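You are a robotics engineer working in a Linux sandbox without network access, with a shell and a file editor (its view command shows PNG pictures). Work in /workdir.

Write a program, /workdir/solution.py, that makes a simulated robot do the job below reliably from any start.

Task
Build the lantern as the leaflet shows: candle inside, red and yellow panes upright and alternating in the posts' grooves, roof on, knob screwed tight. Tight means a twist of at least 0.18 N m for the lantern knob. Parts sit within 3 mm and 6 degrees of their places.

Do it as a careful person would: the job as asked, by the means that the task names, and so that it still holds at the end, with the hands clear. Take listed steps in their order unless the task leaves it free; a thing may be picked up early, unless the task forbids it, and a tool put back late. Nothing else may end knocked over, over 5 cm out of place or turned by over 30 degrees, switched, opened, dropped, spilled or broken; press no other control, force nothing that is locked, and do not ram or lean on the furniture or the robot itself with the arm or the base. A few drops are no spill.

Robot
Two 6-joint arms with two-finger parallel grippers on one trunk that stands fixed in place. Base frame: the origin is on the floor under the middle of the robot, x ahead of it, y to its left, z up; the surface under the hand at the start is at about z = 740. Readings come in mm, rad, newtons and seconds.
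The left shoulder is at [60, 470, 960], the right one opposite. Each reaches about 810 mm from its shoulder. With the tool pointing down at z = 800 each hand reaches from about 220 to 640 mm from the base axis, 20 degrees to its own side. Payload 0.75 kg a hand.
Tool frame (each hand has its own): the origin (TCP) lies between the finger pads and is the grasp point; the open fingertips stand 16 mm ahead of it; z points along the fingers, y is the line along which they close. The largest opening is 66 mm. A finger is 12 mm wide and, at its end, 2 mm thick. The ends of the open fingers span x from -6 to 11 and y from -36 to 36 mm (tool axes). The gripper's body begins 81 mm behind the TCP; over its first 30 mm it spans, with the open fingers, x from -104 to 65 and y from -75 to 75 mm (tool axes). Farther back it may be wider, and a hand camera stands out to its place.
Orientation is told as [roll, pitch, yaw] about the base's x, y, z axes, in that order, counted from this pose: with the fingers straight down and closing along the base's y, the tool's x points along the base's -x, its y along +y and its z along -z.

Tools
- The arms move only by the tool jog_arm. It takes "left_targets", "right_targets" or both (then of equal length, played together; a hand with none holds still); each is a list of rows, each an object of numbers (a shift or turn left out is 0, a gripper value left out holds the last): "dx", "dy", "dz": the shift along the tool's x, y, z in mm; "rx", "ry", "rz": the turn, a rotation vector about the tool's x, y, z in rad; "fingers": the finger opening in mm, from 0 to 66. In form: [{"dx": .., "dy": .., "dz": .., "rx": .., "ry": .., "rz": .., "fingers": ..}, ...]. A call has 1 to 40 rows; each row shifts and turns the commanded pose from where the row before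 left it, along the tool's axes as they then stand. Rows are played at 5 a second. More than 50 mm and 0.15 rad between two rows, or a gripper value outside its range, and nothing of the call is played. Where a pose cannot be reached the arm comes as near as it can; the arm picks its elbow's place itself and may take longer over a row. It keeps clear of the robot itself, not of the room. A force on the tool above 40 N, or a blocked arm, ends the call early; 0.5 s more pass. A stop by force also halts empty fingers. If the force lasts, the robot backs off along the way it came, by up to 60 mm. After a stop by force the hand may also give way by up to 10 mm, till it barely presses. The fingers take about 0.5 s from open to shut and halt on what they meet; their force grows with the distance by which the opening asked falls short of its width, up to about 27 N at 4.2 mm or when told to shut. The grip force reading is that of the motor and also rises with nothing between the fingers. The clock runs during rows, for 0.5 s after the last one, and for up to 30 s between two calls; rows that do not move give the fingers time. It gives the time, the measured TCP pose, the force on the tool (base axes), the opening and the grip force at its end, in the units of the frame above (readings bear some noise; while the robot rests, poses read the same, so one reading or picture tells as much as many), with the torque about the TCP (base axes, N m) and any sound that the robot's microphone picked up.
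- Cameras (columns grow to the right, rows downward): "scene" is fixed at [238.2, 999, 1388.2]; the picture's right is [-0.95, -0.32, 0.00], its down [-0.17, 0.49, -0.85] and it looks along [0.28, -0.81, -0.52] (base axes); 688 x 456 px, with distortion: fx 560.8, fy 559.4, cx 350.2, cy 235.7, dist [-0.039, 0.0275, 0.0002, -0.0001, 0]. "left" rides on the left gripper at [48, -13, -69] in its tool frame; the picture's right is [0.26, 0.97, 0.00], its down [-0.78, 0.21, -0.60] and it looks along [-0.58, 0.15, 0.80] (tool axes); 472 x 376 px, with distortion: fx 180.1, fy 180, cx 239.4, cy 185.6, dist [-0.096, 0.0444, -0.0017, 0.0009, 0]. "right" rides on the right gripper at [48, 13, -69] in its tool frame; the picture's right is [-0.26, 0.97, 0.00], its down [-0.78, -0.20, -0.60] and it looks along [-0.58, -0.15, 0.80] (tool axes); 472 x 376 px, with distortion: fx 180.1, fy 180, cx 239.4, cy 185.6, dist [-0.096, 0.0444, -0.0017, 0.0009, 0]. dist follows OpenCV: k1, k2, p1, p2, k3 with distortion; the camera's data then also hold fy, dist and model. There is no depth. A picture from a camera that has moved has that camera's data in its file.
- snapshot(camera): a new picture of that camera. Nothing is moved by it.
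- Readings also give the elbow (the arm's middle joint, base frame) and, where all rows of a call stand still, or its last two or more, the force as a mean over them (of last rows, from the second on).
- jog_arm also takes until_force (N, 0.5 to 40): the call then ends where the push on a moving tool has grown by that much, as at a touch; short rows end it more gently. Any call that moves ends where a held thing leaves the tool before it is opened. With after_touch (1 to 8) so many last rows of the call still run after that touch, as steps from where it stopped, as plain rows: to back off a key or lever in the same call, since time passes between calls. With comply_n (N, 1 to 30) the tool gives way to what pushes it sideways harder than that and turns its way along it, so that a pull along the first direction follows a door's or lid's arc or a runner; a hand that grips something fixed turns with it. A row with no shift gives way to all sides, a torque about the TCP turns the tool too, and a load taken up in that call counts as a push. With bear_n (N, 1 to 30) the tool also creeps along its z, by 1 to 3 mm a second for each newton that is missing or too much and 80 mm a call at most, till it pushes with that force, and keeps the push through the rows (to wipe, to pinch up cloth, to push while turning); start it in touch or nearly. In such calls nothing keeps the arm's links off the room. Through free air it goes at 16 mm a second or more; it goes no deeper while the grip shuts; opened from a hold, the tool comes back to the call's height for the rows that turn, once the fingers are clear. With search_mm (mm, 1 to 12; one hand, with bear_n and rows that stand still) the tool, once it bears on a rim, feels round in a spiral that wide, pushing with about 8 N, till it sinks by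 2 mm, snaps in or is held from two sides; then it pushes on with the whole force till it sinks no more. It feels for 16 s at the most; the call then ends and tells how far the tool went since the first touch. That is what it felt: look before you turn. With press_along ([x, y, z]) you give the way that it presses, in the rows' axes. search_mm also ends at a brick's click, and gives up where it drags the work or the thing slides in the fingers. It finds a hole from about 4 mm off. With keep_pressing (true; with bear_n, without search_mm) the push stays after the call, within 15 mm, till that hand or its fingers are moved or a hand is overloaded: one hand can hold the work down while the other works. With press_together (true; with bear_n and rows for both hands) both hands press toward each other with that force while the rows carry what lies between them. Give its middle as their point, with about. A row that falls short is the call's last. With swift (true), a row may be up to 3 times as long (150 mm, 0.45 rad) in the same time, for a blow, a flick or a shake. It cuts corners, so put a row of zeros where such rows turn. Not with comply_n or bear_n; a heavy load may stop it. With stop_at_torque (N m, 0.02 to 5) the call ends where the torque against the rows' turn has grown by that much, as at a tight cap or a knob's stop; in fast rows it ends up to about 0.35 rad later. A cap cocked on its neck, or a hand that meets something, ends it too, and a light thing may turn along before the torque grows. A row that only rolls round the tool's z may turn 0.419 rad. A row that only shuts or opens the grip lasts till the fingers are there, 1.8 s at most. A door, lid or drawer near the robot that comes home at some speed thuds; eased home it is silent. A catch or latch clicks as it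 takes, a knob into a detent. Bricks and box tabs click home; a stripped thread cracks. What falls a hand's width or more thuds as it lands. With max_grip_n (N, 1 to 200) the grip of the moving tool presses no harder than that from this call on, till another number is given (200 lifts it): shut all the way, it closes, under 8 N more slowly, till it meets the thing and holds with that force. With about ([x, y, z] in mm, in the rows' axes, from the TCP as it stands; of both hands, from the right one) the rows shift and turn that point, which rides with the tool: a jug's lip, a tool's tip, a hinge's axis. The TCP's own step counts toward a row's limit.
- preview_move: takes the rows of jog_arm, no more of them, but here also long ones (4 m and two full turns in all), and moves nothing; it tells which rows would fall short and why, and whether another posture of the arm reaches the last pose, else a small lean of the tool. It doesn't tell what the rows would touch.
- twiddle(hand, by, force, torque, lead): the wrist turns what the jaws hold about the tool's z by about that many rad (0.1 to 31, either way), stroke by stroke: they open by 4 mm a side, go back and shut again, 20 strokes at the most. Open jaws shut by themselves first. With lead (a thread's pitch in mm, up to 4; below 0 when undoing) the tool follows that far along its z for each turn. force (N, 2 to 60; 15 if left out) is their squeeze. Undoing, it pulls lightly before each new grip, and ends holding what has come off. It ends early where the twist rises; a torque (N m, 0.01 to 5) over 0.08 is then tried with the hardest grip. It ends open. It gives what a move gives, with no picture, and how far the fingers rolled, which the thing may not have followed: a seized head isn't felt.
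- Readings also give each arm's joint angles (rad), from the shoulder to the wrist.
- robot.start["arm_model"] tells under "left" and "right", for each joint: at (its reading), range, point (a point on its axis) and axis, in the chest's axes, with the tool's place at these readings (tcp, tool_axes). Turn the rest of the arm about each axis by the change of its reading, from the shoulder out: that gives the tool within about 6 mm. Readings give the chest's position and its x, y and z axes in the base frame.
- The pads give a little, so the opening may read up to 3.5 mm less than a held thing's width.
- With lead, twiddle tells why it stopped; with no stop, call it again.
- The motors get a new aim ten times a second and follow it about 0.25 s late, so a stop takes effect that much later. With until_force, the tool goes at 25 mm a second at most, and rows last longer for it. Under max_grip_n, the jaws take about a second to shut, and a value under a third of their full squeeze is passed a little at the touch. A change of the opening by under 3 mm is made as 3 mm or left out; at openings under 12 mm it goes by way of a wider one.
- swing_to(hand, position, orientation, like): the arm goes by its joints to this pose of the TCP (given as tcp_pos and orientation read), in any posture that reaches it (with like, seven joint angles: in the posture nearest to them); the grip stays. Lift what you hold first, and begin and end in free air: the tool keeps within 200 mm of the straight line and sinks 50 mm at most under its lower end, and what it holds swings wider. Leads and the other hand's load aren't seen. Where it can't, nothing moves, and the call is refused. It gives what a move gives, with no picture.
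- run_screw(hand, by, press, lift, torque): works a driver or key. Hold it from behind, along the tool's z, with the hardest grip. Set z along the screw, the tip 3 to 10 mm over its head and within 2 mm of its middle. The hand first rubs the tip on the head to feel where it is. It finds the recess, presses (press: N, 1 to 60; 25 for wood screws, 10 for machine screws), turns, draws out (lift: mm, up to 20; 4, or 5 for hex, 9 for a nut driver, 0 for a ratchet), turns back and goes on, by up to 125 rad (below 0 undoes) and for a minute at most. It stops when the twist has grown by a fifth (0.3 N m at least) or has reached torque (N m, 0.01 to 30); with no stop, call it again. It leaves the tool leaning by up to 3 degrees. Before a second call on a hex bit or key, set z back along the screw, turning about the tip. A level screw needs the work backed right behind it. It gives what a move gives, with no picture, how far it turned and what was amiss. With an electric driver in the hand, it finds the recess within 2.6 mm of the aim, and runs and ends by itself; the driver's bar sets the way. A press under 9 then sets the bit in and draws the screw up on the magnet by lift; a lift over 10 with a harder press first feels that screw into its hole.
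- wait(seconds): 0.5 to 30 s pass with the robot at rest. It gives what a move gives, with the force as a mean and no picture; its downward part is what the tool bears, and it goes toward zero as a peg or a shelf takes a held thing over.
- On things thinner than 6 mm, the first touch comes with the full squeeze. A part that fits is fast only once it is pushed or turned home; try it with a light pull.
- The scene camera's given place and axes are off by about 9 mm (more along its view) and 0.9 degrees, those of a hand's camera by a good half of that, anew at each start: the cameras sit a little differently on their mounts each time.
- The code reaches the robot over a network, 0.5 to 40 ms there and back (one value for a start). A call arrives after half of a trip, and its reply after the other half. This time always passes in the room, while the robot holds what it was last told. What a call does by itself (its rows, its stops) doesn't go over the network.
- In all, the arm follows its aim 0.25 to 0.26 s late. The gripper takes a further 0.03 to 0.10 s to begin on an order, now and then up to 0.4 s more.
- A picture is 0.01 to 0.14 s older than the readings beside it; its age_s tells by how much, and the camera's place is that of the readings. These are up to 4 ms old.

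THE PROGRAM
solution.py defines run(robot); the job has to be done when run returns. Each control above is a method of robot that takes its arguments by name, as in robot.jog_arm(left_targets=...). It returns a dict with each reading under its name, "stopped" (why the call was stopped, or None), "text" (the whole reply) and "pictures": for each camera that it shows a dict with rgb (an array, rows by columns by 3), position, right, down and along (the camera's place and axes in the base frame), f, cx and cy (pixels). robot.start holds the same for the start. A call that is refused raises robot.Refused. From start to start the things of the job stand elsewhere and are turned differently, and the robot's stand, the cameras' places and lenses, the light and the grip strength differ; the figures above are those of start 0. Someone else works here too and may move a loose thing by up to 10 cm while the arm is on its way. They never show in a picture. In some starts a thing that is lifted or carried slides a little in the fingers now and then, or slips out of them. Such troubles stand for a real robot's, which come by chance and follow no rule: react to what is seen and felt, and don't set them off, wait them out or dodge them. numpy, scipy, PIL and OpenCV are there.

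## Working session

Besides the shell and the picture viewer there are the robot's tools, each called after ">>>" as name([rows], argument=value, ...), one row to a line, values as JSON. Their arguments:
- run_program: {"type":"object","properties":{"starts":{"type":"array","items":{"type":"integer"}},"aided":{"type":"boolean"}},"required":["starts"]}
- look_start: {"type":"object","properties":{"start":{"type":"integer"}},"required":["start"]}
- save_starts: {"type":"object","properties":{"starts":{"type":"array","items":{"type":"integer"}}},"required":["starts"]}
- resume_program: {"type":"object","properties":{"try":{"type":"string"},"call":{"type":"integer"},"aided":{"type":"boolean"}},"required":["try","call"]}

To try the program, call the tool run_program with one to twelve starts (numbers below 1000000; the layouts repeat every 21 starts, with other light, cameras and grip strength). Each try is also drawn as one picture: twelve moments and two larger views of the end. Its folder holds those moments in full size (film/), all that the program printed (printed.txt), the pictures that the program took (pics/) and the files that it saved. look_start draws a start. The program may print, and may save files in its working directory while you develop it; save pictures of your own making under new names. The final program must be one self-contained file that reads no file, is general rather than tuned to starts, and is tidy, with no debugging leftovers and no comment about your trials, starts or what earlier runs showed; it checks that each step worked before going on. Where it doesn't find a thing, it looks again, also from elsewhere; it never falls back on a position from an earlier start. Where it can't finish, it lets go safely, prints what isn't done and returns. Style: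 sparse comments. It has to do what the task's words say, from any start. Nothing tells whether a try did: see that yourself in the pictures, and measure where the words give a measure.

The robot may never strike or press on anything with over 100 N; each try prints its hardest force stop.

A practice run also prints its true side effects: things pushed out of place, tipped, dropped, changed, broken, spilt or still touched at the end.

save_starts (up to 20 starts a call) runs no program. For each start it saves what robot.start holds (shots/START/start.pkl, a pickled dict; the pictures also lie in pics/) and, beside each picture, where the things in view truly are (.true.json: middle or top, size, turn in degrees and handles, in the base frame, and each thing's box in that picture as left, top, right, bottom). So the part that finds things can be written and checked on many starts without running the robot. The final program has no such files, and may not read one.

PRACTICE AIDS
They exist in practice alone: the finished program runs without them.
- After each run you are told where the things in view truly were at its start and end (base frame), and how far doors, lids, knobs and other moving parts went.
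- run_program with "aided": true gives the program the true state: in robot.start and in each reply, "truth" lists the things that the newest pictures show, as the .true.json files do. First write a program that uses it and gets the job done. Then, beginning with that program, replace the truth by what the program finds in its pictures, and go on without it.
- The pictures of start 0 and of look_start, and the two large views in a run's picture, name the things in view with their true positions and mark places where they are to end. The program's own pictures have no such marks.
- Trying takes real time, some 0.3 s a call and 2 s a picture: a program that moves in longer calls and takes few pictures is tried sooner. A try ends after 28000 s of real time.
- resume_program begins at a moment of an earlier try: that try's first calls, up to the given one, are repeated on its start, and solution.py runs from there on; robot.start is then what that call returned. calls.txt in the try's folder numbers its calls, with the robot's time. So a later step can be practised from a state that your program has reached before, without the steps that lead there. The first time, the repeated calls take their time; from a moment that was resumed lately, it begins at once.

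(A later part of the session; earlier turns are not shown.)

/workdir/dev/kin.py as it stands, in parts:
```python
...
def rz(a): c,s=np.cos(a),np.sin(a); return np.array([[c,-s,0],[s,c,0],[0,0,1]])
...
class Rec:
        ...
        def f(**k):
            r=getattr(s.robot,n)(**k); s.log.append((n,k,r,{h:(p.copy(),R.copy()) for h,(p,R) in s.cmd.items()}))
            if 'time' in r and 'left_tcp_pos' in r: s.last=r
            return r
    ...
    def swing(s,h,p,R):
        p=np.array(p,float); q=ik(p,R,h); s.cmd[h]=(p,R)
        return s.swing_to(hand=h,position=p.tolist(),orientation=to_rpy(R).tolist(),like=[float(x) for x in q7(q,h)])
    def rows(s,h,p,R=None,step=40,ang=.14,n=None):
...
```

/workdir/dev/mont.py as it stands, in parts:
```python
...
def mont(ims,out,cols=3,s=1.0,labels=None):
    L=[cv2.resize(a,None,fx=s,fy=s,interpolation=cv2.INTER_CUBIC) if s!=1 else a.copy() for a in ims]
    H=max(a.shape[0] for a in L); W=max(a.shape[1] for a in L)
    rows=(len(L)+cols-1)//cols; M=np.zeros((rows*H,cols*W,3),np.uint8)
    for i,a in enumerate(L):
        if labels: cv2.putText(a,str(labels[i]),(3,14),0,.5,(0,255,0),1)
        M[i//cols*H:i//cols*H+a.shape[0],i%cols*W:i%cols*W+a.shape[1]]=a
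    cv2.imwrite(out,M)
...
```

View /workdir/tmp/m.png

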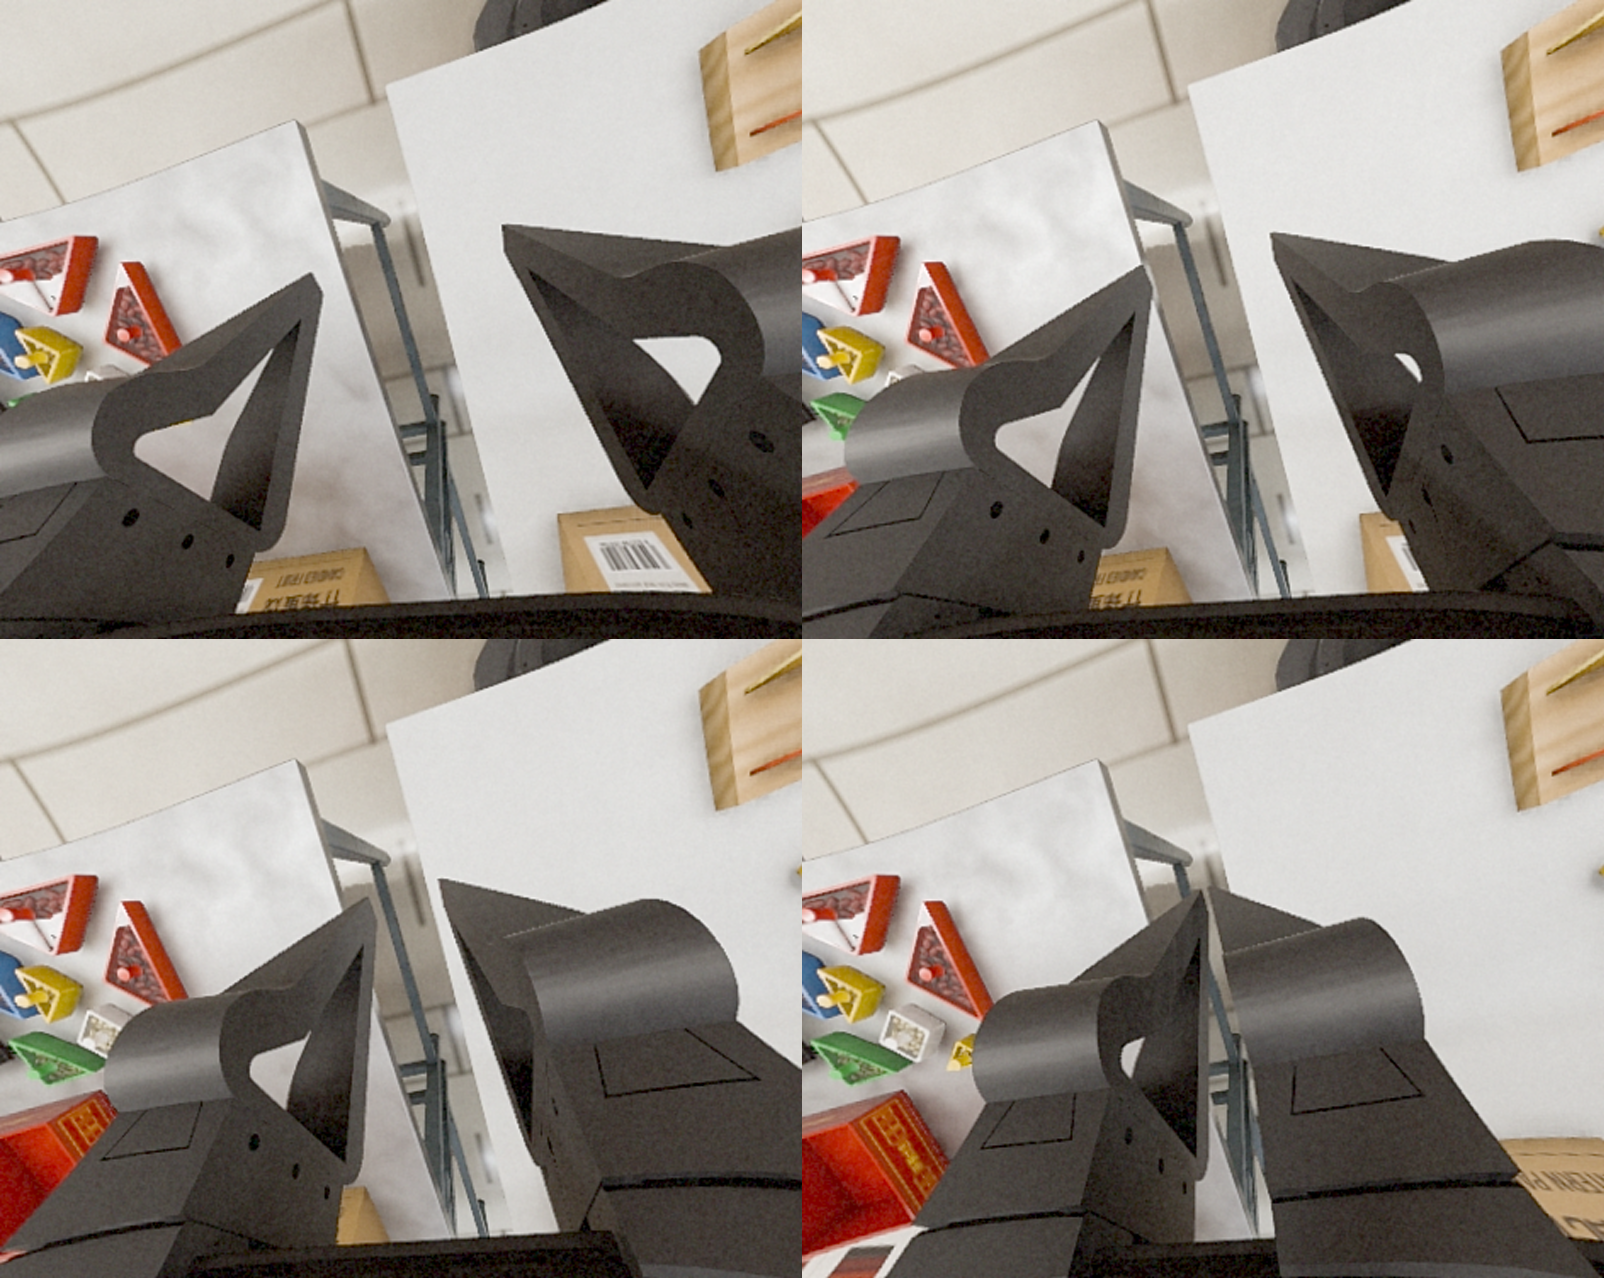

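```bash
cd /workdir; cat > dev/vis.py <<'EOF'
import numpy as np, cv2
from kin import rz, rx, ry, mat, rv
TABLE_Z=740.
WHITE=(1,1,1); DARK=(.5,.26,.22); GOLD=(.82,.6,.15); RED=(.8,.16,.1); PINE=(.9,.73,.5); BLACK=(.05,.03,.03)
WAX=(1.02,.98,.88); STEEL=(.5,.47,.45); YELLOW=(.88,.7,.32); SKIP=(np.nan,)*3
def tf(p=(0,0,0),R=None):
    T=np.eye(4); T[:3,3]=p
    if R is not None: T[:3,:3]=R
    return T
def inv(T): return tf(-T[:3,:3].T@T[:3,3],T[:3,:3].T)
def apply(T,X): return np.asarray(X)@T[:3,:3].T+T[:3,3]
def flat(x,y,yaw,z=TABLE_Z): return tf((x,y,z),rz(yaw))
def unit(v): return v/np.maximum(np.linalg.norm(v,axis=-1,keepdims=True),1e-12)
def ring(r,n,a0=0.): a=a0+np.arange(n)*2*np.pi/n; return r*np.c_[np.cos(a),np.sin(a)]
def rect(l,w,x=0,y=0): return np.array([[1,-1],[1,1],[-1,1],[-1,-1]])*[l/2,w/2]+[x,y]
def prism(poly,z0,z1,colour,top=None,T=None,round_=False,mute=False,cap=None):
    poly=np.asarray(poly,float); n=len(poly); top=poly if top is None else np.asarray(top,float)
    lo=np.c_[poly,np.broadcast_to(z0,n)]; hi=np.c_[top,np.broadcast_to(z1,n)]
    if T is not None: lo,hi=apply(T,lo),apply(T,hi)
    nx=np.roll(np.arange(n),-1)
    side=unit(np.cross(hi[nx]-lo,hi-lo[nx]))
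    up=unit(np.cross(hi[n//3]-hi[0],hi[2*n//3]-hi[0])); dn=-unit(np.cross(lo[n//3]-lo[0],lo[2*n//3]-lo[0]))
    N=np.vstack([side,up,dn]); d=np.r_[(side*lo).sum(1),up@hi[0],dn@lo[0]]
    col=np.outer(.75+.25*np.clip(N[:,2],0,1),colour)
    if cap is not None: col[n]=cap
    i=np.arange(n)
    A=np.vstack([hi,lo,lo[nx]]); B=np.vstack([hi[nx],lo[nx],hi[nx]])
    f1=np.r_[i,i,i]; f2=np.r_[[n]*n,[n+1]*n,nx]
    sm=np.r_[[False]*2*n,[round_]*n]
    k=0 if mute else 3*n
    V=np.vstack([lo,hi]); c=(V.min(0)+V.max(0))/2
    return dict(N=N,d=d,col=col,A=A[:k],B=B[:k],n1=N[f1][:k],n2=N[f2][:k],smooth=sm[:k],V=V)
class Shape:
    def __init__(s,solids):
        s.solids=solids
        for k in ('A','B','n1','n2','smooth','V'): setattr(s,k,np.concatenate([p[k] for p in solids]))
        s.part=np.concatenate([np.full(len(p['A']),i) for i,p in enumerate(solids)])
        s.mid=(s.V.min(0)+s.V.max(0))/2; s.radius=np.linalg.norm(s.V-s.mid,axis=1).max()
def cast(bodies,eye,D):
    """first hit of the rays eye + t D: t, colour"""
    t=np.where(D[:,2]<0,(TABLE_Z-.01-eye[2])/np.minimum(D[:,2],-1e-9),1e9); col=np.ones((len(D),3))
    for shape,T in bodies:
        o=(eye-T[:3,3])@T[:3,:3]; d=D@T[:3,:3]; m=shape.mid-o
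        near=np.flatnonzero(np.linalg.norm(np.cross(unit(d),m),axis=1)<shape.radius)
        if not len(near): continue
        d=d[near].T
        for p in shape.solids:
            den=p['N']@d; den[np.abs(den)<1e-12]=1e-12; u=(p['d']-p['N']@o)[:,None]/den
            ent=np.where(den<0,u,-1e9); tin=ent.max(0); tout=np.where(den>0,u,1e9).min(0)
            hit=(tin<tout)&(tout>0)&(tin<t[near])
            if hit.any(): t[near[hit]]=tin[hit]; col[near[hit]]=p['col'][ent[:,hit].argmax(0)]
    return t,col
class View:
    def __init__(s,pic):
        s.rgb=np.asarray(pic['rgb']); s.h,s.w=s.rgb.shape[:2]
        s.f=np.array([pic['f'],pic.get('fy',pic['f'])]); s.c=np.array([pic['cx'],pic['cy']])+OFF
        s.dist=np.asarray(pic.get('dist',np.zeros(5)),float)
        U,_,W=np.linalg.svd(np.c_[pic['right'],pic['down'],pic['along']]); s.told=tf(pic['position'],U@W); s.T=s.told.copy()
        px=s.rgb.reshape(-1,3)[::7].astype(float); hi=px.max(1); pale=px[(px.min(1)>.75*hi)&(hi>np.percentile(hi,60))]
        s.white=np.median(pale,0) if len(pale)>20 else np.full(3,200.)
        s.img=(s.rgb/s.white).astype(np.float32); s.free=np.ones((s.h,s.w),bool)
    def pixel(s,P):
        z=np.maximum(P[...,2],1.); x=P[...,0]/z; y=P[...,1]/z; r=np.minimum(x*x+y*y,4); k1,k2,p1,p2,k3=s.dist
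        g=1+r*(k1+r*(k2+r*k3))
        return np.stack([x*g+2*p1*x*y+p2*(r+2*x*x),y*g+p1*(r+2*y*y)+2*p2*x*y],-1)*s.f+s.c
    def project(s,X): return s.pixel(apply(inv(s.T),X))
    def rays(s,uv):
        K=np.array([[s.f[0],0,s.c[0]],[0,s.f[1],s.c[1]],[0,0,1]])
        xy=cv2.undistortPointsIter(np.asarray(uv,float).reshape(-1,1,2),K,s.dist,None,None,(3,30,1e-4)).reshape(-1,2)
        return np.c_[xy,np.ones(len(xy))]@s.T[:3,:3].T
    def sees(s,uv,m=3):
        ok=(uv[...,0]>m)&(uv[...,0]<s.w-1-m)&(uv[...,1]>m)&(uv[...,1]<s.h-1-m)
        return ok&s.free[np.clip(uv[...,1]+.5,0,s.h-1).astype(int),np.clip(uv[...,0]+.5,0,s.w-1).astype(int)]
    def sample(s,uv,img=None):
        u=uv.reshape(len(uv),-1,2).astype(np.float32)
        out=cv2.remap(s.img if img is None else img,u[...,0],u[...,1],cv2.INTER_LINEAR,borderMode=cv2.BORDER_REPLICATE)
        return out.reshape(uv.shape[:-1]+out.shape[2:])
OFF=0.
def outline(view,shape,T,others=(),gap=3.,contrast=.15):
    """visible edge points of a body with the colour step across them"""
    eye=view.T[:3,3]; o=(eye-T[:3,3])@T[:3,:3]
    f1=((o-shape.A)*shape.n1).sum(1)>0; f2=((o-shape.A)*shape.n2).sum(1)>0
    e=np.flatnonzero(np.where(shape.smooth,f1^f2,f1|f2))
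    mid=np.linalg.norm((shape.A[e]+shape.B[e])/2-o,axis=1)
    px=np.linalg.norm(np.cross(shape.A[e]-o,shape.B[e]-o),axis=1)/mid**2*view.f[0]
    n=np.clip(np.round(px/gap),px>.8,80).astype(int)
    t=(np.arange(n.sum())-np.repeat(np.cumsum(n)-n,n)+.5)/np.repeat(n,n); e=np.repeat(e,n)
    X=shape.A[e]+t[:,None]*(shape.B[e]-shape.A[e]); W=apply(T,X); P=apply(inv(view.T),W); uv=view.pixel(P)
    k=view.sees(uv)&(P[:,2]>15); e,t,X,W,uv=e[k],t[k],X[k],W[k],uv[k]
    along=unit(shape.B[e]-shape.A[e])@T[:3,:3].T; D=W-eye; far=np.linalg.norm(D,axis=1,keepdims=True)
    side=unit(np.cross(D,along))*far/view.f[0]
    out=(shape.n1[e]+shape.n2[e])@T[:3,:3].T*.03
    hit,col=cast([(shape,T),*others],eye,np.vstack([D+out,D+.7*side,D-.7*side,D+2*side,D-2*side]))
    col=col.reshape(5,-1,3); step=col[1]-col[2]
    tan=unit(view.project(W+.1*along)-uv); nrm=np.c_[-tan[:,1],tan[:,0]]
    nrm*=np.sign(((view.project(W+side)-uv)*nrm).sum(1))[:,None]
    clean=np.nan_to_num(np.abs(col[3]-col[1]).max(1)+np.abs(col[4]-col[2]).max(1),nan=9)<.2
    k=((1-hit[:len(D)])*far[:,0]<.3)&(np.nan_to_num(np.linalg.norm(step,axis=1))>contrast)
    return dict(e=e[k],t=t[k],X=X[k],uv=uv[k],n=nrm[k],step=step[k],clean=clean[k])
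def tone(c): 
    """colour axes in which hue steps count more than shading"""
    return c@TONE
TONE=np.array([[.3,.9,.5],[.4,-.9,.5],[.3,0,-1.]],np.float32)
def match(view,E,reach):
    """where along its normal each edge point really is"""
    if not len(E['uv']): return dict(E,at=E['uv'],w=np.zeros(0))
    s=np.arange(-reach-1.5,reach+1.51,.5); n=E['n']; tan=np.c_[n[:,1],-n[:,0]]
    uv=E['uv'][:,None,None]+s[None,:,None,None]*n[:,None,None]+np.array([-1,0,1.])[None,None,:,None]*tan[:,None,None]
    prof=tone(view.sample(uv).mean(2)); want=tone(E['step']); size=np.linalg.norm(want,axis=1)
    g=(prof[:,3:]-prof[:,:-3]); s=(s[3:]+s[:-3])/2
    gd=np.einsum('nsc,nc->ns',g,want/size[:,None]); mag=np.linalg.norm(g,axis=2)
    peak=(gd[:,1:-1]>=gd[:,:-2])&(gd[:,1:-1]>gd[:,2:])
    score=np.where(peak,np.minimum(gd,.5*size[:,None])[:,1:-1]*np.clip(gd/(mag+1e-6),0,1)[:,1:-1]*(1-.5*(s[1:-1]/(reach+.5))**2),0)
    j=score.argmax(1)+1; i=np.arange(len(j)); a,b,c=gd[i,j-1],gd[i,j],gd[i,j+1]
    off=s[j]+.25*np.clip((a-c)/np.minimum(a-2*b+c,-1e-6),-1,1); at=E['uv']+off[:,None]*n
    w=np.clip((score[i,j-1]-.025)/.08,0,1)*np.where(E['clean'],1,.3)*view.sees(at)
    return dict(E,at=at,w=w)
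def slope(view,W,n):
    """image residual per mm of shift of each point in the room"""
    u=view.project(W); return u,np.stack([((view.project(W+d)-u)*n).sum(1) for d in np.eye(3)*.01],1)*100
def shift_search(view,Es,reach):
    uv=np.vstack([E['uv'] for E in Es]); n=np.vstack([E['n'] for E in Es]); want=unit(tone(np.vstack([E['step'] for E in Es])))
    img=tone(cv2.GaussianBlur(view.img,(0,0),1.2)); best=(-1,None)
    return uv,n,want,img
def draw(view,Es,s=3):
    im=cv2.resize(view.rgb[...,::-1],None,fx=s,fy=s,interpolation=cv2.INTER_CUBIC); im[cv2.resize((~view.free).astype('uint8'),None,fx=s,fy=s)>0,0]=70
    for E in Es:
        for i,u in enumerate(E['uv']):
            good='w' not in E or (E['w'][i]>0 and np.linalg.norm(E['at'][i]-u)<.8)
            cv2.circle(im,tuple(np.round((u+.5)*s-.5).astype(int).tolist()),1,(0,255,0) if good else (255,0,255),-1)
    return im
EOF
cat > dev/data.py <<'EOF'
import pickle
from kin import *
from vis import *
def load(run):
    L=pickle.load(open(f'/workdir/runs/{run}/log.pkl','rb')); V=[]; last=L[0][2]
    for e in L[1:]:
        r=e[2]
        if e[0]=='snapshot':
            h=e[1]['camera']; v=View(r['pictures'][h]); v.hand=h; v.r=last; v.cmd=e[3].get(h); v.truth=r.get('truth')
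            if h!='scene':
                v.open=last[h+'_grip_width']
                dark=(v.img.max(2)<.42)&(v.img.max(2)-v.img.min(2)<.08); dark=cv2.morphologyEx(dark.astype('uint8'),cv2.MORPH_OPEN,np.ones((5,5)))
                v.free=cv2.dilate(dark,np.ones((9,9)))==0
            V.append(v)
        elif 'left_tcp_pos' in r: last=r
    return L,V
def true_poses(T):
    P={}
    for n in ('base','roof','candle','knob'):
        for t in T:
            if n in t['name']: P[n]=np.array([*t['centre'][:2],np.radians(t['yaw'])])
    for n in ('post','pane'):
        ts=[t for t in T if n in t['name']]
        if len(ts)==6: P[n]=np.array([*np.mean([t['centre'][:2] for t in ts],0),np.radians(ts[0]['yaw'])])
    return P
EOF
cat > dev/geo0.py <<'EOF'
import sys; from data import *; from mont import mont
G=dict(hs=5,Rw=94,hw=24,Rh=72,hl=12,hb=8, Rr=108,ze=8,zc=40,Rb=18,  pl=160,pw=95,ph=22, nl=290,nw=110,nh=22,nx=0,ny=0,px=0)
def shapes(g):
    S={}
    S['base']=Shape([prism(ring(100,6),0,g['hs'],GOLD),prism(ring(g['Rw'],6),g['hs'],g['hw'],DARK),prism(ring(3,8),g['hw'],200,SKIP,mute=True)]+[prism(rect(g['hl'],g['hb'],g['Rh']),g['hw']-1,g['hw']+.02,BLACK,T=tf(R=rz(k*np.pi/3))) for k in range(6)])
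    S['roof']=Shape([prism(ring(g['Rr'],6),g['ze'],g['zc'],RED,top=ring(g['Rb'],6)),prism(ring(g['Rb'],24),g['zc']-5,56,GOLD,round_=True)])
    S['post']=Shape([prism(rect(g['pw'],g['pl'],g['px']),0,g['ph'],PINE)]+[prism(rect(22,25,x,y),g['ph'],136,SKIP,mute=True) for x in (-25,25) for y in (-55,0,55)])
    S['pane']=Shape([prism(rect(g['nl'],g['nw'],g['nx'],g['ny']),0,g['nh'],PINE)]+[prism(rect(66,9,x,y),g['nh'],118,SKIP,mute=True) for x in (-93,0,93) for y in (-32,32)])
    return S
if __name__=='__main__':
    L,V=load('006_start0'); P=true_poses(L[0][2]['truth']); S=shapes(G); ims=[]
    for v in [V[i] for i in (0,6,7,8,41,42)]:
        B={n:(S[n],flat(*P[n])) for n in S}
        ims.append(draw(v,[outline(v,*B[n],[B[m] for m in B if m!=n]) for n in B],2)[:600,:940] if v.hand!='scene' else draw(v,[outline(v,*B[n]) for n in B],2)[300:900,150:1090])
    mont(ims,'/workdir/tmp/m.png',2,.85)
EOF
cd dev; python3 geo0.py
```

```text
(no output)
```

View /workdir/tmp/m.png

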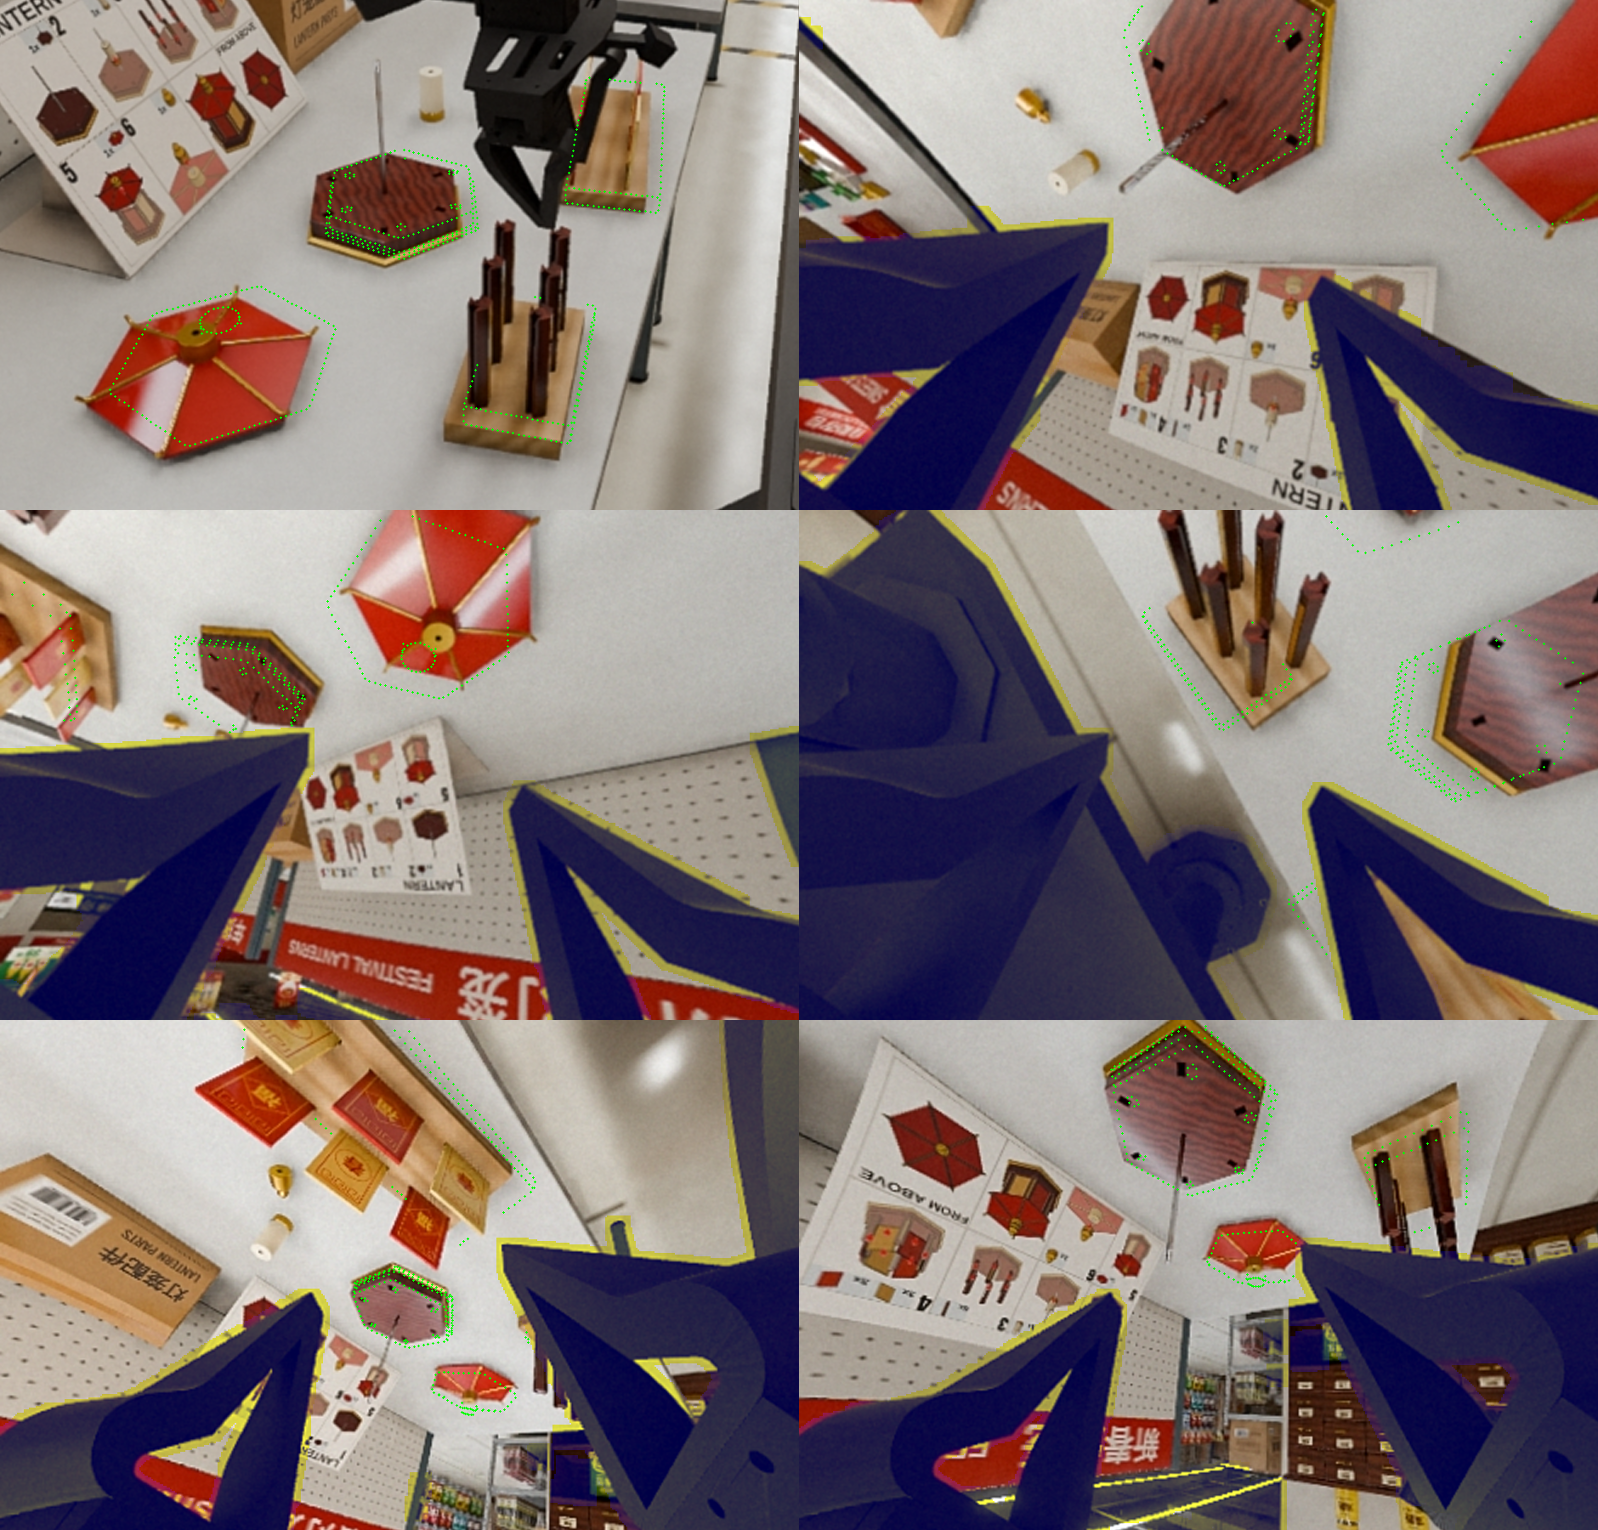

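```bash
cd /workdir/dev; python3 - <<'EOF'
s=open('vis.py').read()
a=s.index('def shift_search'); b=s.index('def draw')
s=s[:a]+'''def agreement(view,uv,n,step,blur=1.2):
    """how well colour steps show at uv (hypotheses x points x 2)"""
    img=tone(cv2.GaussianBlur(view.img,(0,0),blur)); want=tone(step); size=np.linalg.norm(want,axis=1)
    g=view.sample(uv+blur*n,img)-view.sample(uv-blur*n,img); gd=(g*want).sum(-1)/size
    return np.clip(gd/(.4*size),0,1)*np.clip(gd/(np.linalg.norm(g,axis=-1)+1e-6),0,1)*view.sees(uv)
def grid(*axes): return np.stack(np.meshgrid(*axes,indexing='ij'),-1).reshape(-1,len(axes))
def cat(Es): return {k:np.concatenate([E[k] for E in Es]) for k in Es[0]}
'''+s[b:]
open('vis.py','w').write(s)
EOF
cat > geo1.py <<'EOF'
import sys; from geo0 import *
np.set_printoptions(precision=2,suppress=True,linewidth=200)
S=shapes(G)
def bodies(P,S): return {n:(S[n],flat(*P[n])) for n in S}
def outl(v,B,gap=3): return {n:outline(v,*B[n],[B[m] for m in B if m!=n],gap) for n in B}
def coarse(v,B):
    Es=outl(v,B,5); E=cat(list(Es.values())); W=np.vstack([apply(B[n][1],Es[n]['X']) for n in B])
    if len(W)<20: return
    Pc=apply(inv(v.T),W); J=np.stack([(v.pixel(Pc@mat(d))-E['uv'])/.01 for d in np.eye(3)*.01])
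    H=grid(np.arange(-.14,.141,.012),np.arange(-.14,.141,.012),np.arange(-.09,.091,.03))
    sc=agreement(v,E['uv']+np.einsum('hk,knc->hnc',H,J),E['n'],E['step'],2.).mean(1)
    v.T=v.T@tf(R=mat(H[sc.argmax()]))
def camfit(v,B,reach):
    Es=outl(v,B); M=cat([dict(match(v,Es[n],reach),W=apply(B[n][1],Es[n]['X'])) for n in B])
    if len(M['w'])<20: v.q=0; return
    for it in range(4):
        u,A=slope(v,M['W'],M['n']); r=((u-M['at'])*M['n']).sum(1); w=M['w']/(1+(r/(.35*reach))**2)
        J=-np.c_[A,np.cross(M['W']-v.T[:3,3],A)]
        d0=np.r_[v.T[:3,3]-v.told[:3,3],rv(v.T[:3,:3]@v.told[:3,:3].T)]; Pr=np.diag([1/10.**2]*3+[1/.06**2]*3)*4
        d=-np.linalg.solve(J.T@(w[:,None]*J)+Pr,J.T@(w*r)+Pr@d0); v.T=tf(v.T[:3,3]+d[:3],mat(d[3:])@v.T[:3,:3])
    v.q=np.mean((np.abs(r)<1.2)&(M['w']>0)); v.n=len(r)
if __name__=='__main__':
  data={}
  for run in ('006_start0','006_start2','006_start4'):
    L,V=load(run); P=true_poses(L[0][2]['truth']); B=bodies(P,S)
    V=[v for v in V if v.hand=='scene' or v.open>60]
    for v in V:
        coarse(v,B)
        for reach in (6,4,3,2): camfit(v,B,reach)
    print(run,np.array([v.q for v in V])); data[run]=(P,P,[v.T for v in V],[v.q for v in V])
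  pickle.dump((G,data),open('../tmp/geo.pkl','wb'))
EOF
cat > geo2.py <<'EOF'
import sys; from geo1 import *
G0,data=pickle.load(open('../tmp/geo.pkl','rb')); G={k:G0.get(k,v) for k,v in G.items()}; keys=list(G); runs=list(data); VV={}; PP={}
for run in runs:
    L,V=load(run); V=[v for v in V if v.hand=='scene' or v.open>60]
    for v,T,q in zip(V,data[run][2],data[run][3]): v.T=T; v.q=q
    VV[run]=V; PP[run]={n:p.copy() for n,p in data[run][1].items()}
names=list(S); ng=len(keys)
for it,reach in enumerate(map(float,sys.argv[1:])):
    S=shapes(G); dS=[shapes({**G,k:G[k]+.1}) for k in keys]
    N=ng+len(runs)*12; H=np.zeros((N,N)); g=np.zeros(N); H[:ng,:ng]+=np.eye(ng)*.05; back=[]; allr=[]
    for ri,run in enumerate(runs):
        B=bodies(PP[run],S)
        for k,n in enumerate(names):
            i=ng+ri*12+k*3; pr=np.array([20,20,20/.012**2*.09]); H[i:i+3,i:i+3]+=np.diag(pr); g[i:i+3]+=pr*(PP[run][n]-data[run][0][n])
        for v in VV[run]:
            if v.q<.35: continue
            Es=outl(v,B); Js=[];rs=[];ws=[]
            for k,n in enumerate(names):
                M=match(v,Es[n],reach)
                if not len(M['w']): continue
                T=B[n][1]; W=apply(T,M['X']); u,A=slope(v,W,M['n']); r=((u-M['at'])*M['n']).sum(1); J=np.zeros((len(r),N+6))
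                for j,d in enumerate(dS):
                    X=d[n].A[M['e']]+M['t'][:,None]*(d[n].B[M['e']]-d[n].A[M['e']]); J[:,j]=((X-M['X'])@T[:3,:3].T*A).sum(1)*10
                i=ng+ri*12+k*3; J[:,i:i+2]=A[:,:2]; J[:,i+2]=np.cross(W-T[:3,3],A)[:,2]; J[:,N:]=-np.c_[A,np.cross(W-v.T[:3,3],A)]
                Js.append(J); rs.append(r); ws.append(M['w']/(1+(r/(.3*reach))**2))
            J=np.vstack(Js); r=np.concatenate(rs); w=np.concatenate(ws); allr.append(r[w>0]); v.q=np.mean((np.abs(r)<1.2)&(w>0))
            h=J.T@(w[:,None]*J); b=J.T@(w*r); Pr=np.diag([1/10.**2]*3+[1/.06**2]*3)*.5
            h[N:,N:]+=Pr; b[N:]+=Pr@np.r_[v.T[:3,3]-v.told[:3,3],rv(v.T[:3,:3]@v.told[:3,:3].T)]
            Ci=np.linalg.inv(h[N:,N:]); v.C=Ci; H+=h[:N,:N]-h[:N,N:]@Ci@h[N:,:N]; g+=b[:N]-h[:N,N:]@Ci@b[N:]; back.append((v,Ci,h[N:,:N],b[N:]))
    d=-np.linalg.solve(H,g)
    for v,Ci,hc,bc in back:
        e=-Ci@(bc+hc@d); v.T=tf(v.T[:3,3]+e[:3],mat(e[3:])@v.T[:3,:3])
    for j,k in enumerate(keys): G[k]+=d[j]
    for ri,run in enumerate(runs):
        for k,n in enumerate(names): PP[run][n]+=d[ng+ri*12+k*3:][:3]
    print(reach,np.median(np.abs(np.concatenate(allr))).round(3),{k:round(float(x),1) for k,x in G.items()})
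for run in runs: print([((PP[run][n]-data[run][0][n])*[1,1,57.3]) for n in names]); print(np.array([v.q for v in VV[run]]))
pickle.dump((G,{run:(data[run][0],PP[run],[v.T for v in VV[run]],[v.q for v in VV[run]],[getattr(v,'C',None) for v in VV[run]]) for run in runs}),open('../tmp/geo.pkl','wb'))
S=shapes(G); B=bodies(PP[runs[0]],S)
mont([draw(v,[match(v,E,2) for E in outl(v,B).values()],3)[:640,300:1300] for v in [VV[runs[0]][i] for i in (3,4,5,35)]],'../tmp/m.png',2,.8)
EOF
time python3 geo1.py; time python3 geo2.py 5 5 4 3 3 2 2
```

```text
006_start0 [0.48 0.73 0.76 0.85 0.71 0.73 0.87 0.84 0.76 0.57 0.8  0.78 0.84 0.76 0.78 0.8  0.91 0.76 0.84 0.71 0.76 0.69 0.77 0.76 0.93 0.81 0.78 0.84 0.94 0.79 0.74 0.65 0.75 0.97 0.92 0.82 0.79 0.78 0.71
 0.87 0.69 0.79 0.79 0.87 0.81 0.81 0.77 0.89 0.79 0.83 0.8  0.86 0.8  0.8  0.85 0.85 0.77 0.82 0.75 0.69 0.76 0.83 0.84 0.84 0.82]
006_start2 [0.55 0.88 0.88 0.9  0.82 0.7  0.84 0.87 0.84 0.75 0.83 0.86 0.83 0.72 0.74 0.82 0.86 0.79 0.8  0.8  0.79 0.74 0.9  0.81 0.87 0.79 0.82 0.85 0.69 0.68 0.85 0.79 0.78 0.94 0.94 0.81 0.82 0.81 0.86
 0.62 0.89 0.98 0.85 0.25 0.84 0.9  0.78 0.84 0.76 0.95 0.81 0.96 0.79 0.93 0.8  1.   0.88 0.98 0.78 0.98 0.81 0.94 0.81 0.96 0.86]
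006_start4 [0.77 0.52 0.51 0.77 0.76 0.72 0.69 0.73 0.84 0.77 0.91 0.8  0.74 0.73 0.7  0.68 0.79 0.83 0.74 0.69 0.68 0.77 0.74 0.74 0.82 0.71 0.88 0.9  0.69 0.68 0.62 0.74 0.64 1.   1.   0.69 0.68 0.72 0.79
 0.96 0.74 0.99 0.8  0.95 0.81 0.98 0.81 0.99 0.86 0.94 0.75 0.92 0.73 0.73 0.72 0.71 0.88 0.58 0.6  0.83 0.9  0.91 0.91 0.89 0.9 ]
5.0 0.461 {'hs': 5.6, 'Rw': 93.0, 'hw': 28.9, 'Rh': 72.0, 'hl': 11.8, 'hb': 7.6, 'Rr': 105.5, 'ze': 9.1, 'zc': 45.6, 'Rb': 17.1, 'pl': 168.7, 'pw': 99.3, 'ph': 22.7, 'nl': 275.4, 'nw': 110.0, 'nh': 20.6, 'nx': 1.3, 'ny': 2.3, 'px': 0.0}
5.0 0.227 {'hs': 5.8, 'Rw': 92.9, 'hw': 29.4, 'Rh': 72.1, 'hl': 11.8, 'hb': 7.6, 'Rr': 105.0, 'ze': 9.4, 'zc': 48.9, 'Rb': 17.0, 'pl': 170.0, 'pw': 100.2, 'ph': 22.9, 'nl': 270.6, 'nw': 109.9, 'nh': 20.6, 'nx': 0.5, 'ny': 2.5, 'px': 0.2}
4.0 0.193 {'hs': 5.8, 'Rw': 92.9, 'hw': 29.4, 'Rh': 72.1, 'hl': 11.8, 'hb': 7.5, 'Rr': 104.9, 'ze': 9.3, 'zc': 50.8, 'Rb': 17.0, 'pl': 170.1, 'pw': 100.3, 'ph': 23.0, 'nl': 270.3, 'nw': 110.0, 'nh': 20.6, 'nx': 0.4, 'ny': 2.6, 'px': 0.2}
3.0 0.188 {'hs': 5.8, 'Rw': 92.9, 'hw': 29.4, 'Rh': 72.1, 'hl': 11.7, 'hb': 7.5, 'Rr': 104.8, 'ze': 9.2, 'zc': 51.8, 'Rb': 16.9, 'pl': 170.1, 'pw': 100.3, 'ph': 22.9, 'nl': 270.3, 'nw': 110.0, 'nh': 20.6, 'nx': 0.4, 'ny': 2.5, 'px': 0.1}
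3.0 0.185 {'hs': 5.8, 'Rw': 92.9, 'hw': 29.4, 'Rh': 72.1, 'hl': 11.7, 'hb': 7.5, 'Rr': 104.8, 'ze': 9.2, 'zc': 52.9, 'Rb': 16.9, 'pl': 170.0, 'pw': 100.2, 'ph': 22.9, 'nl': 270.3, 'nw': 110.0, 'nh': 20.6, 'nx': 0.4, 'ny': 2.5, 'px': 0.1}
2.0 0.182 {'hs': 5.8, 'Rw': 92.9, 'hw': 29.4, 'Rh': 72.1, 'hl': 11.7, 'hb': 7.5, 'Rr': 104.7, 'ze': 9.2, 'zc': 53.7, 'Rb': 16.9, 'pl': 170.0, 'pw': 100.2, 'ph': 22.9, 'nl': 270.3, 'nw': 110.0, 'nh': 20.6, 'nx': 0.4, 'ny': 2.4, 'px': 0.0}
2.0 0.178 {'hs': 5.9, 'Rw': 92.9, 'hw': 29.4, 'Rh': 72.1, 'hl': 11.7, 'hb': 7.6, 'Rr': 104.7, 'ze': 9.2, 'zc': 54.2, 'Rb': 17.0, 'pl': 169.9, 'pw': 100.2, 'ph': 23.0, 'nl': 270.3, 'nw': 110.0, 'nh': 20.6, 'nx': 0.4, 'ny': 2.4, 'px': 0.0}
[array([-0.16, -0.14,  0.14]), array([-0.2 ,  0.15,  0.09]), array([ 0.29, -0.1 ,  0.51]), array([ 0.05,  0.1 , -0.14])]
[0.93 0.92 0.93 0.97 0.95 1.   0.91 0.96 0.94 0.94 0.92 0.97 0.95 0.95 0.93 0.95 0.97 0.95 0.95 0.96 0.97 0.96 0.94 0.94 0.94 0.97 0.96 0.94 0.96 0.95 0.98 0.87 0.93 1.   1.   0.97 0.99 0.99 0.96
 0.94 0.98 0.98 0.98 1.   0.99 1.   0.98 0.99 0.99 0.98 0.98 0.9  0.99 0.99 0.97 1.   0.96 1.   0.98 0.72 0.98 0.93 0.97 0.97 0.96]
[array([0.16, 0.16, 0.48]), array([ 0.15, -0.1 , -0.01]), array([-0.25,  0.01,  0.41]), array([-0.06, -0.13,  0.29])]
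[0.72 0.98 0.98 0.97 0.97 0.95 0.94 0.99 0.96 0.99 1.   0.94 0.94 0.95 0.83 0.93 0.98 0.98 0.98 0.95 0.99 0.92 0.99 0.95 0.98 0.98 0.93 0.97 0.91 0.97 0.96 0.9  0.96 0.98 1.   0.92 0.9  0.93 0.93
 0.82 0.96 1.   0.98 0.25 0.88 1.   0.95 1.   0.96 1.   0.93 0.98 0.97 1.   0.88 1.   0.98 1.   0.88 1.   0.9  1.   0.98 1.   0.99]
[array([-0.22, -0.54, -0.51]), array([ 0.13,  0.31, -0.18]), array([-0.  ,  0.26, -0.  ]), array([0.04, 0.01, 0.36])]
[0.98 0.96 0.98 0.97 0.96 0.97 0.94 0.95 0.94 0.98 0.98 0.85 0.98 0.97 0.96 0.88 0.96 0.95 0.95 0.95 0.98 0.92 0.97 0.94 0.95 0.99 1.   0.98 0.93 0.96 0.98 0.94 0.98 1.   1.   0.97 0.95 0.98 0.98
 1.   0.97 1.   0.95 1.   0.92 1.   0.98 1.   0.92 0.96 0.92 1.   0.92 0.92 0.91 0.92 0.99 0.96 0.98 0.98 0.95 1.   0.99 0.99 0.98]
real	0m28.411s
user	0m28.012s
sys	0m1.312s

real	0m21.045s
user	0m33.206s
sys	0m0.703s
```

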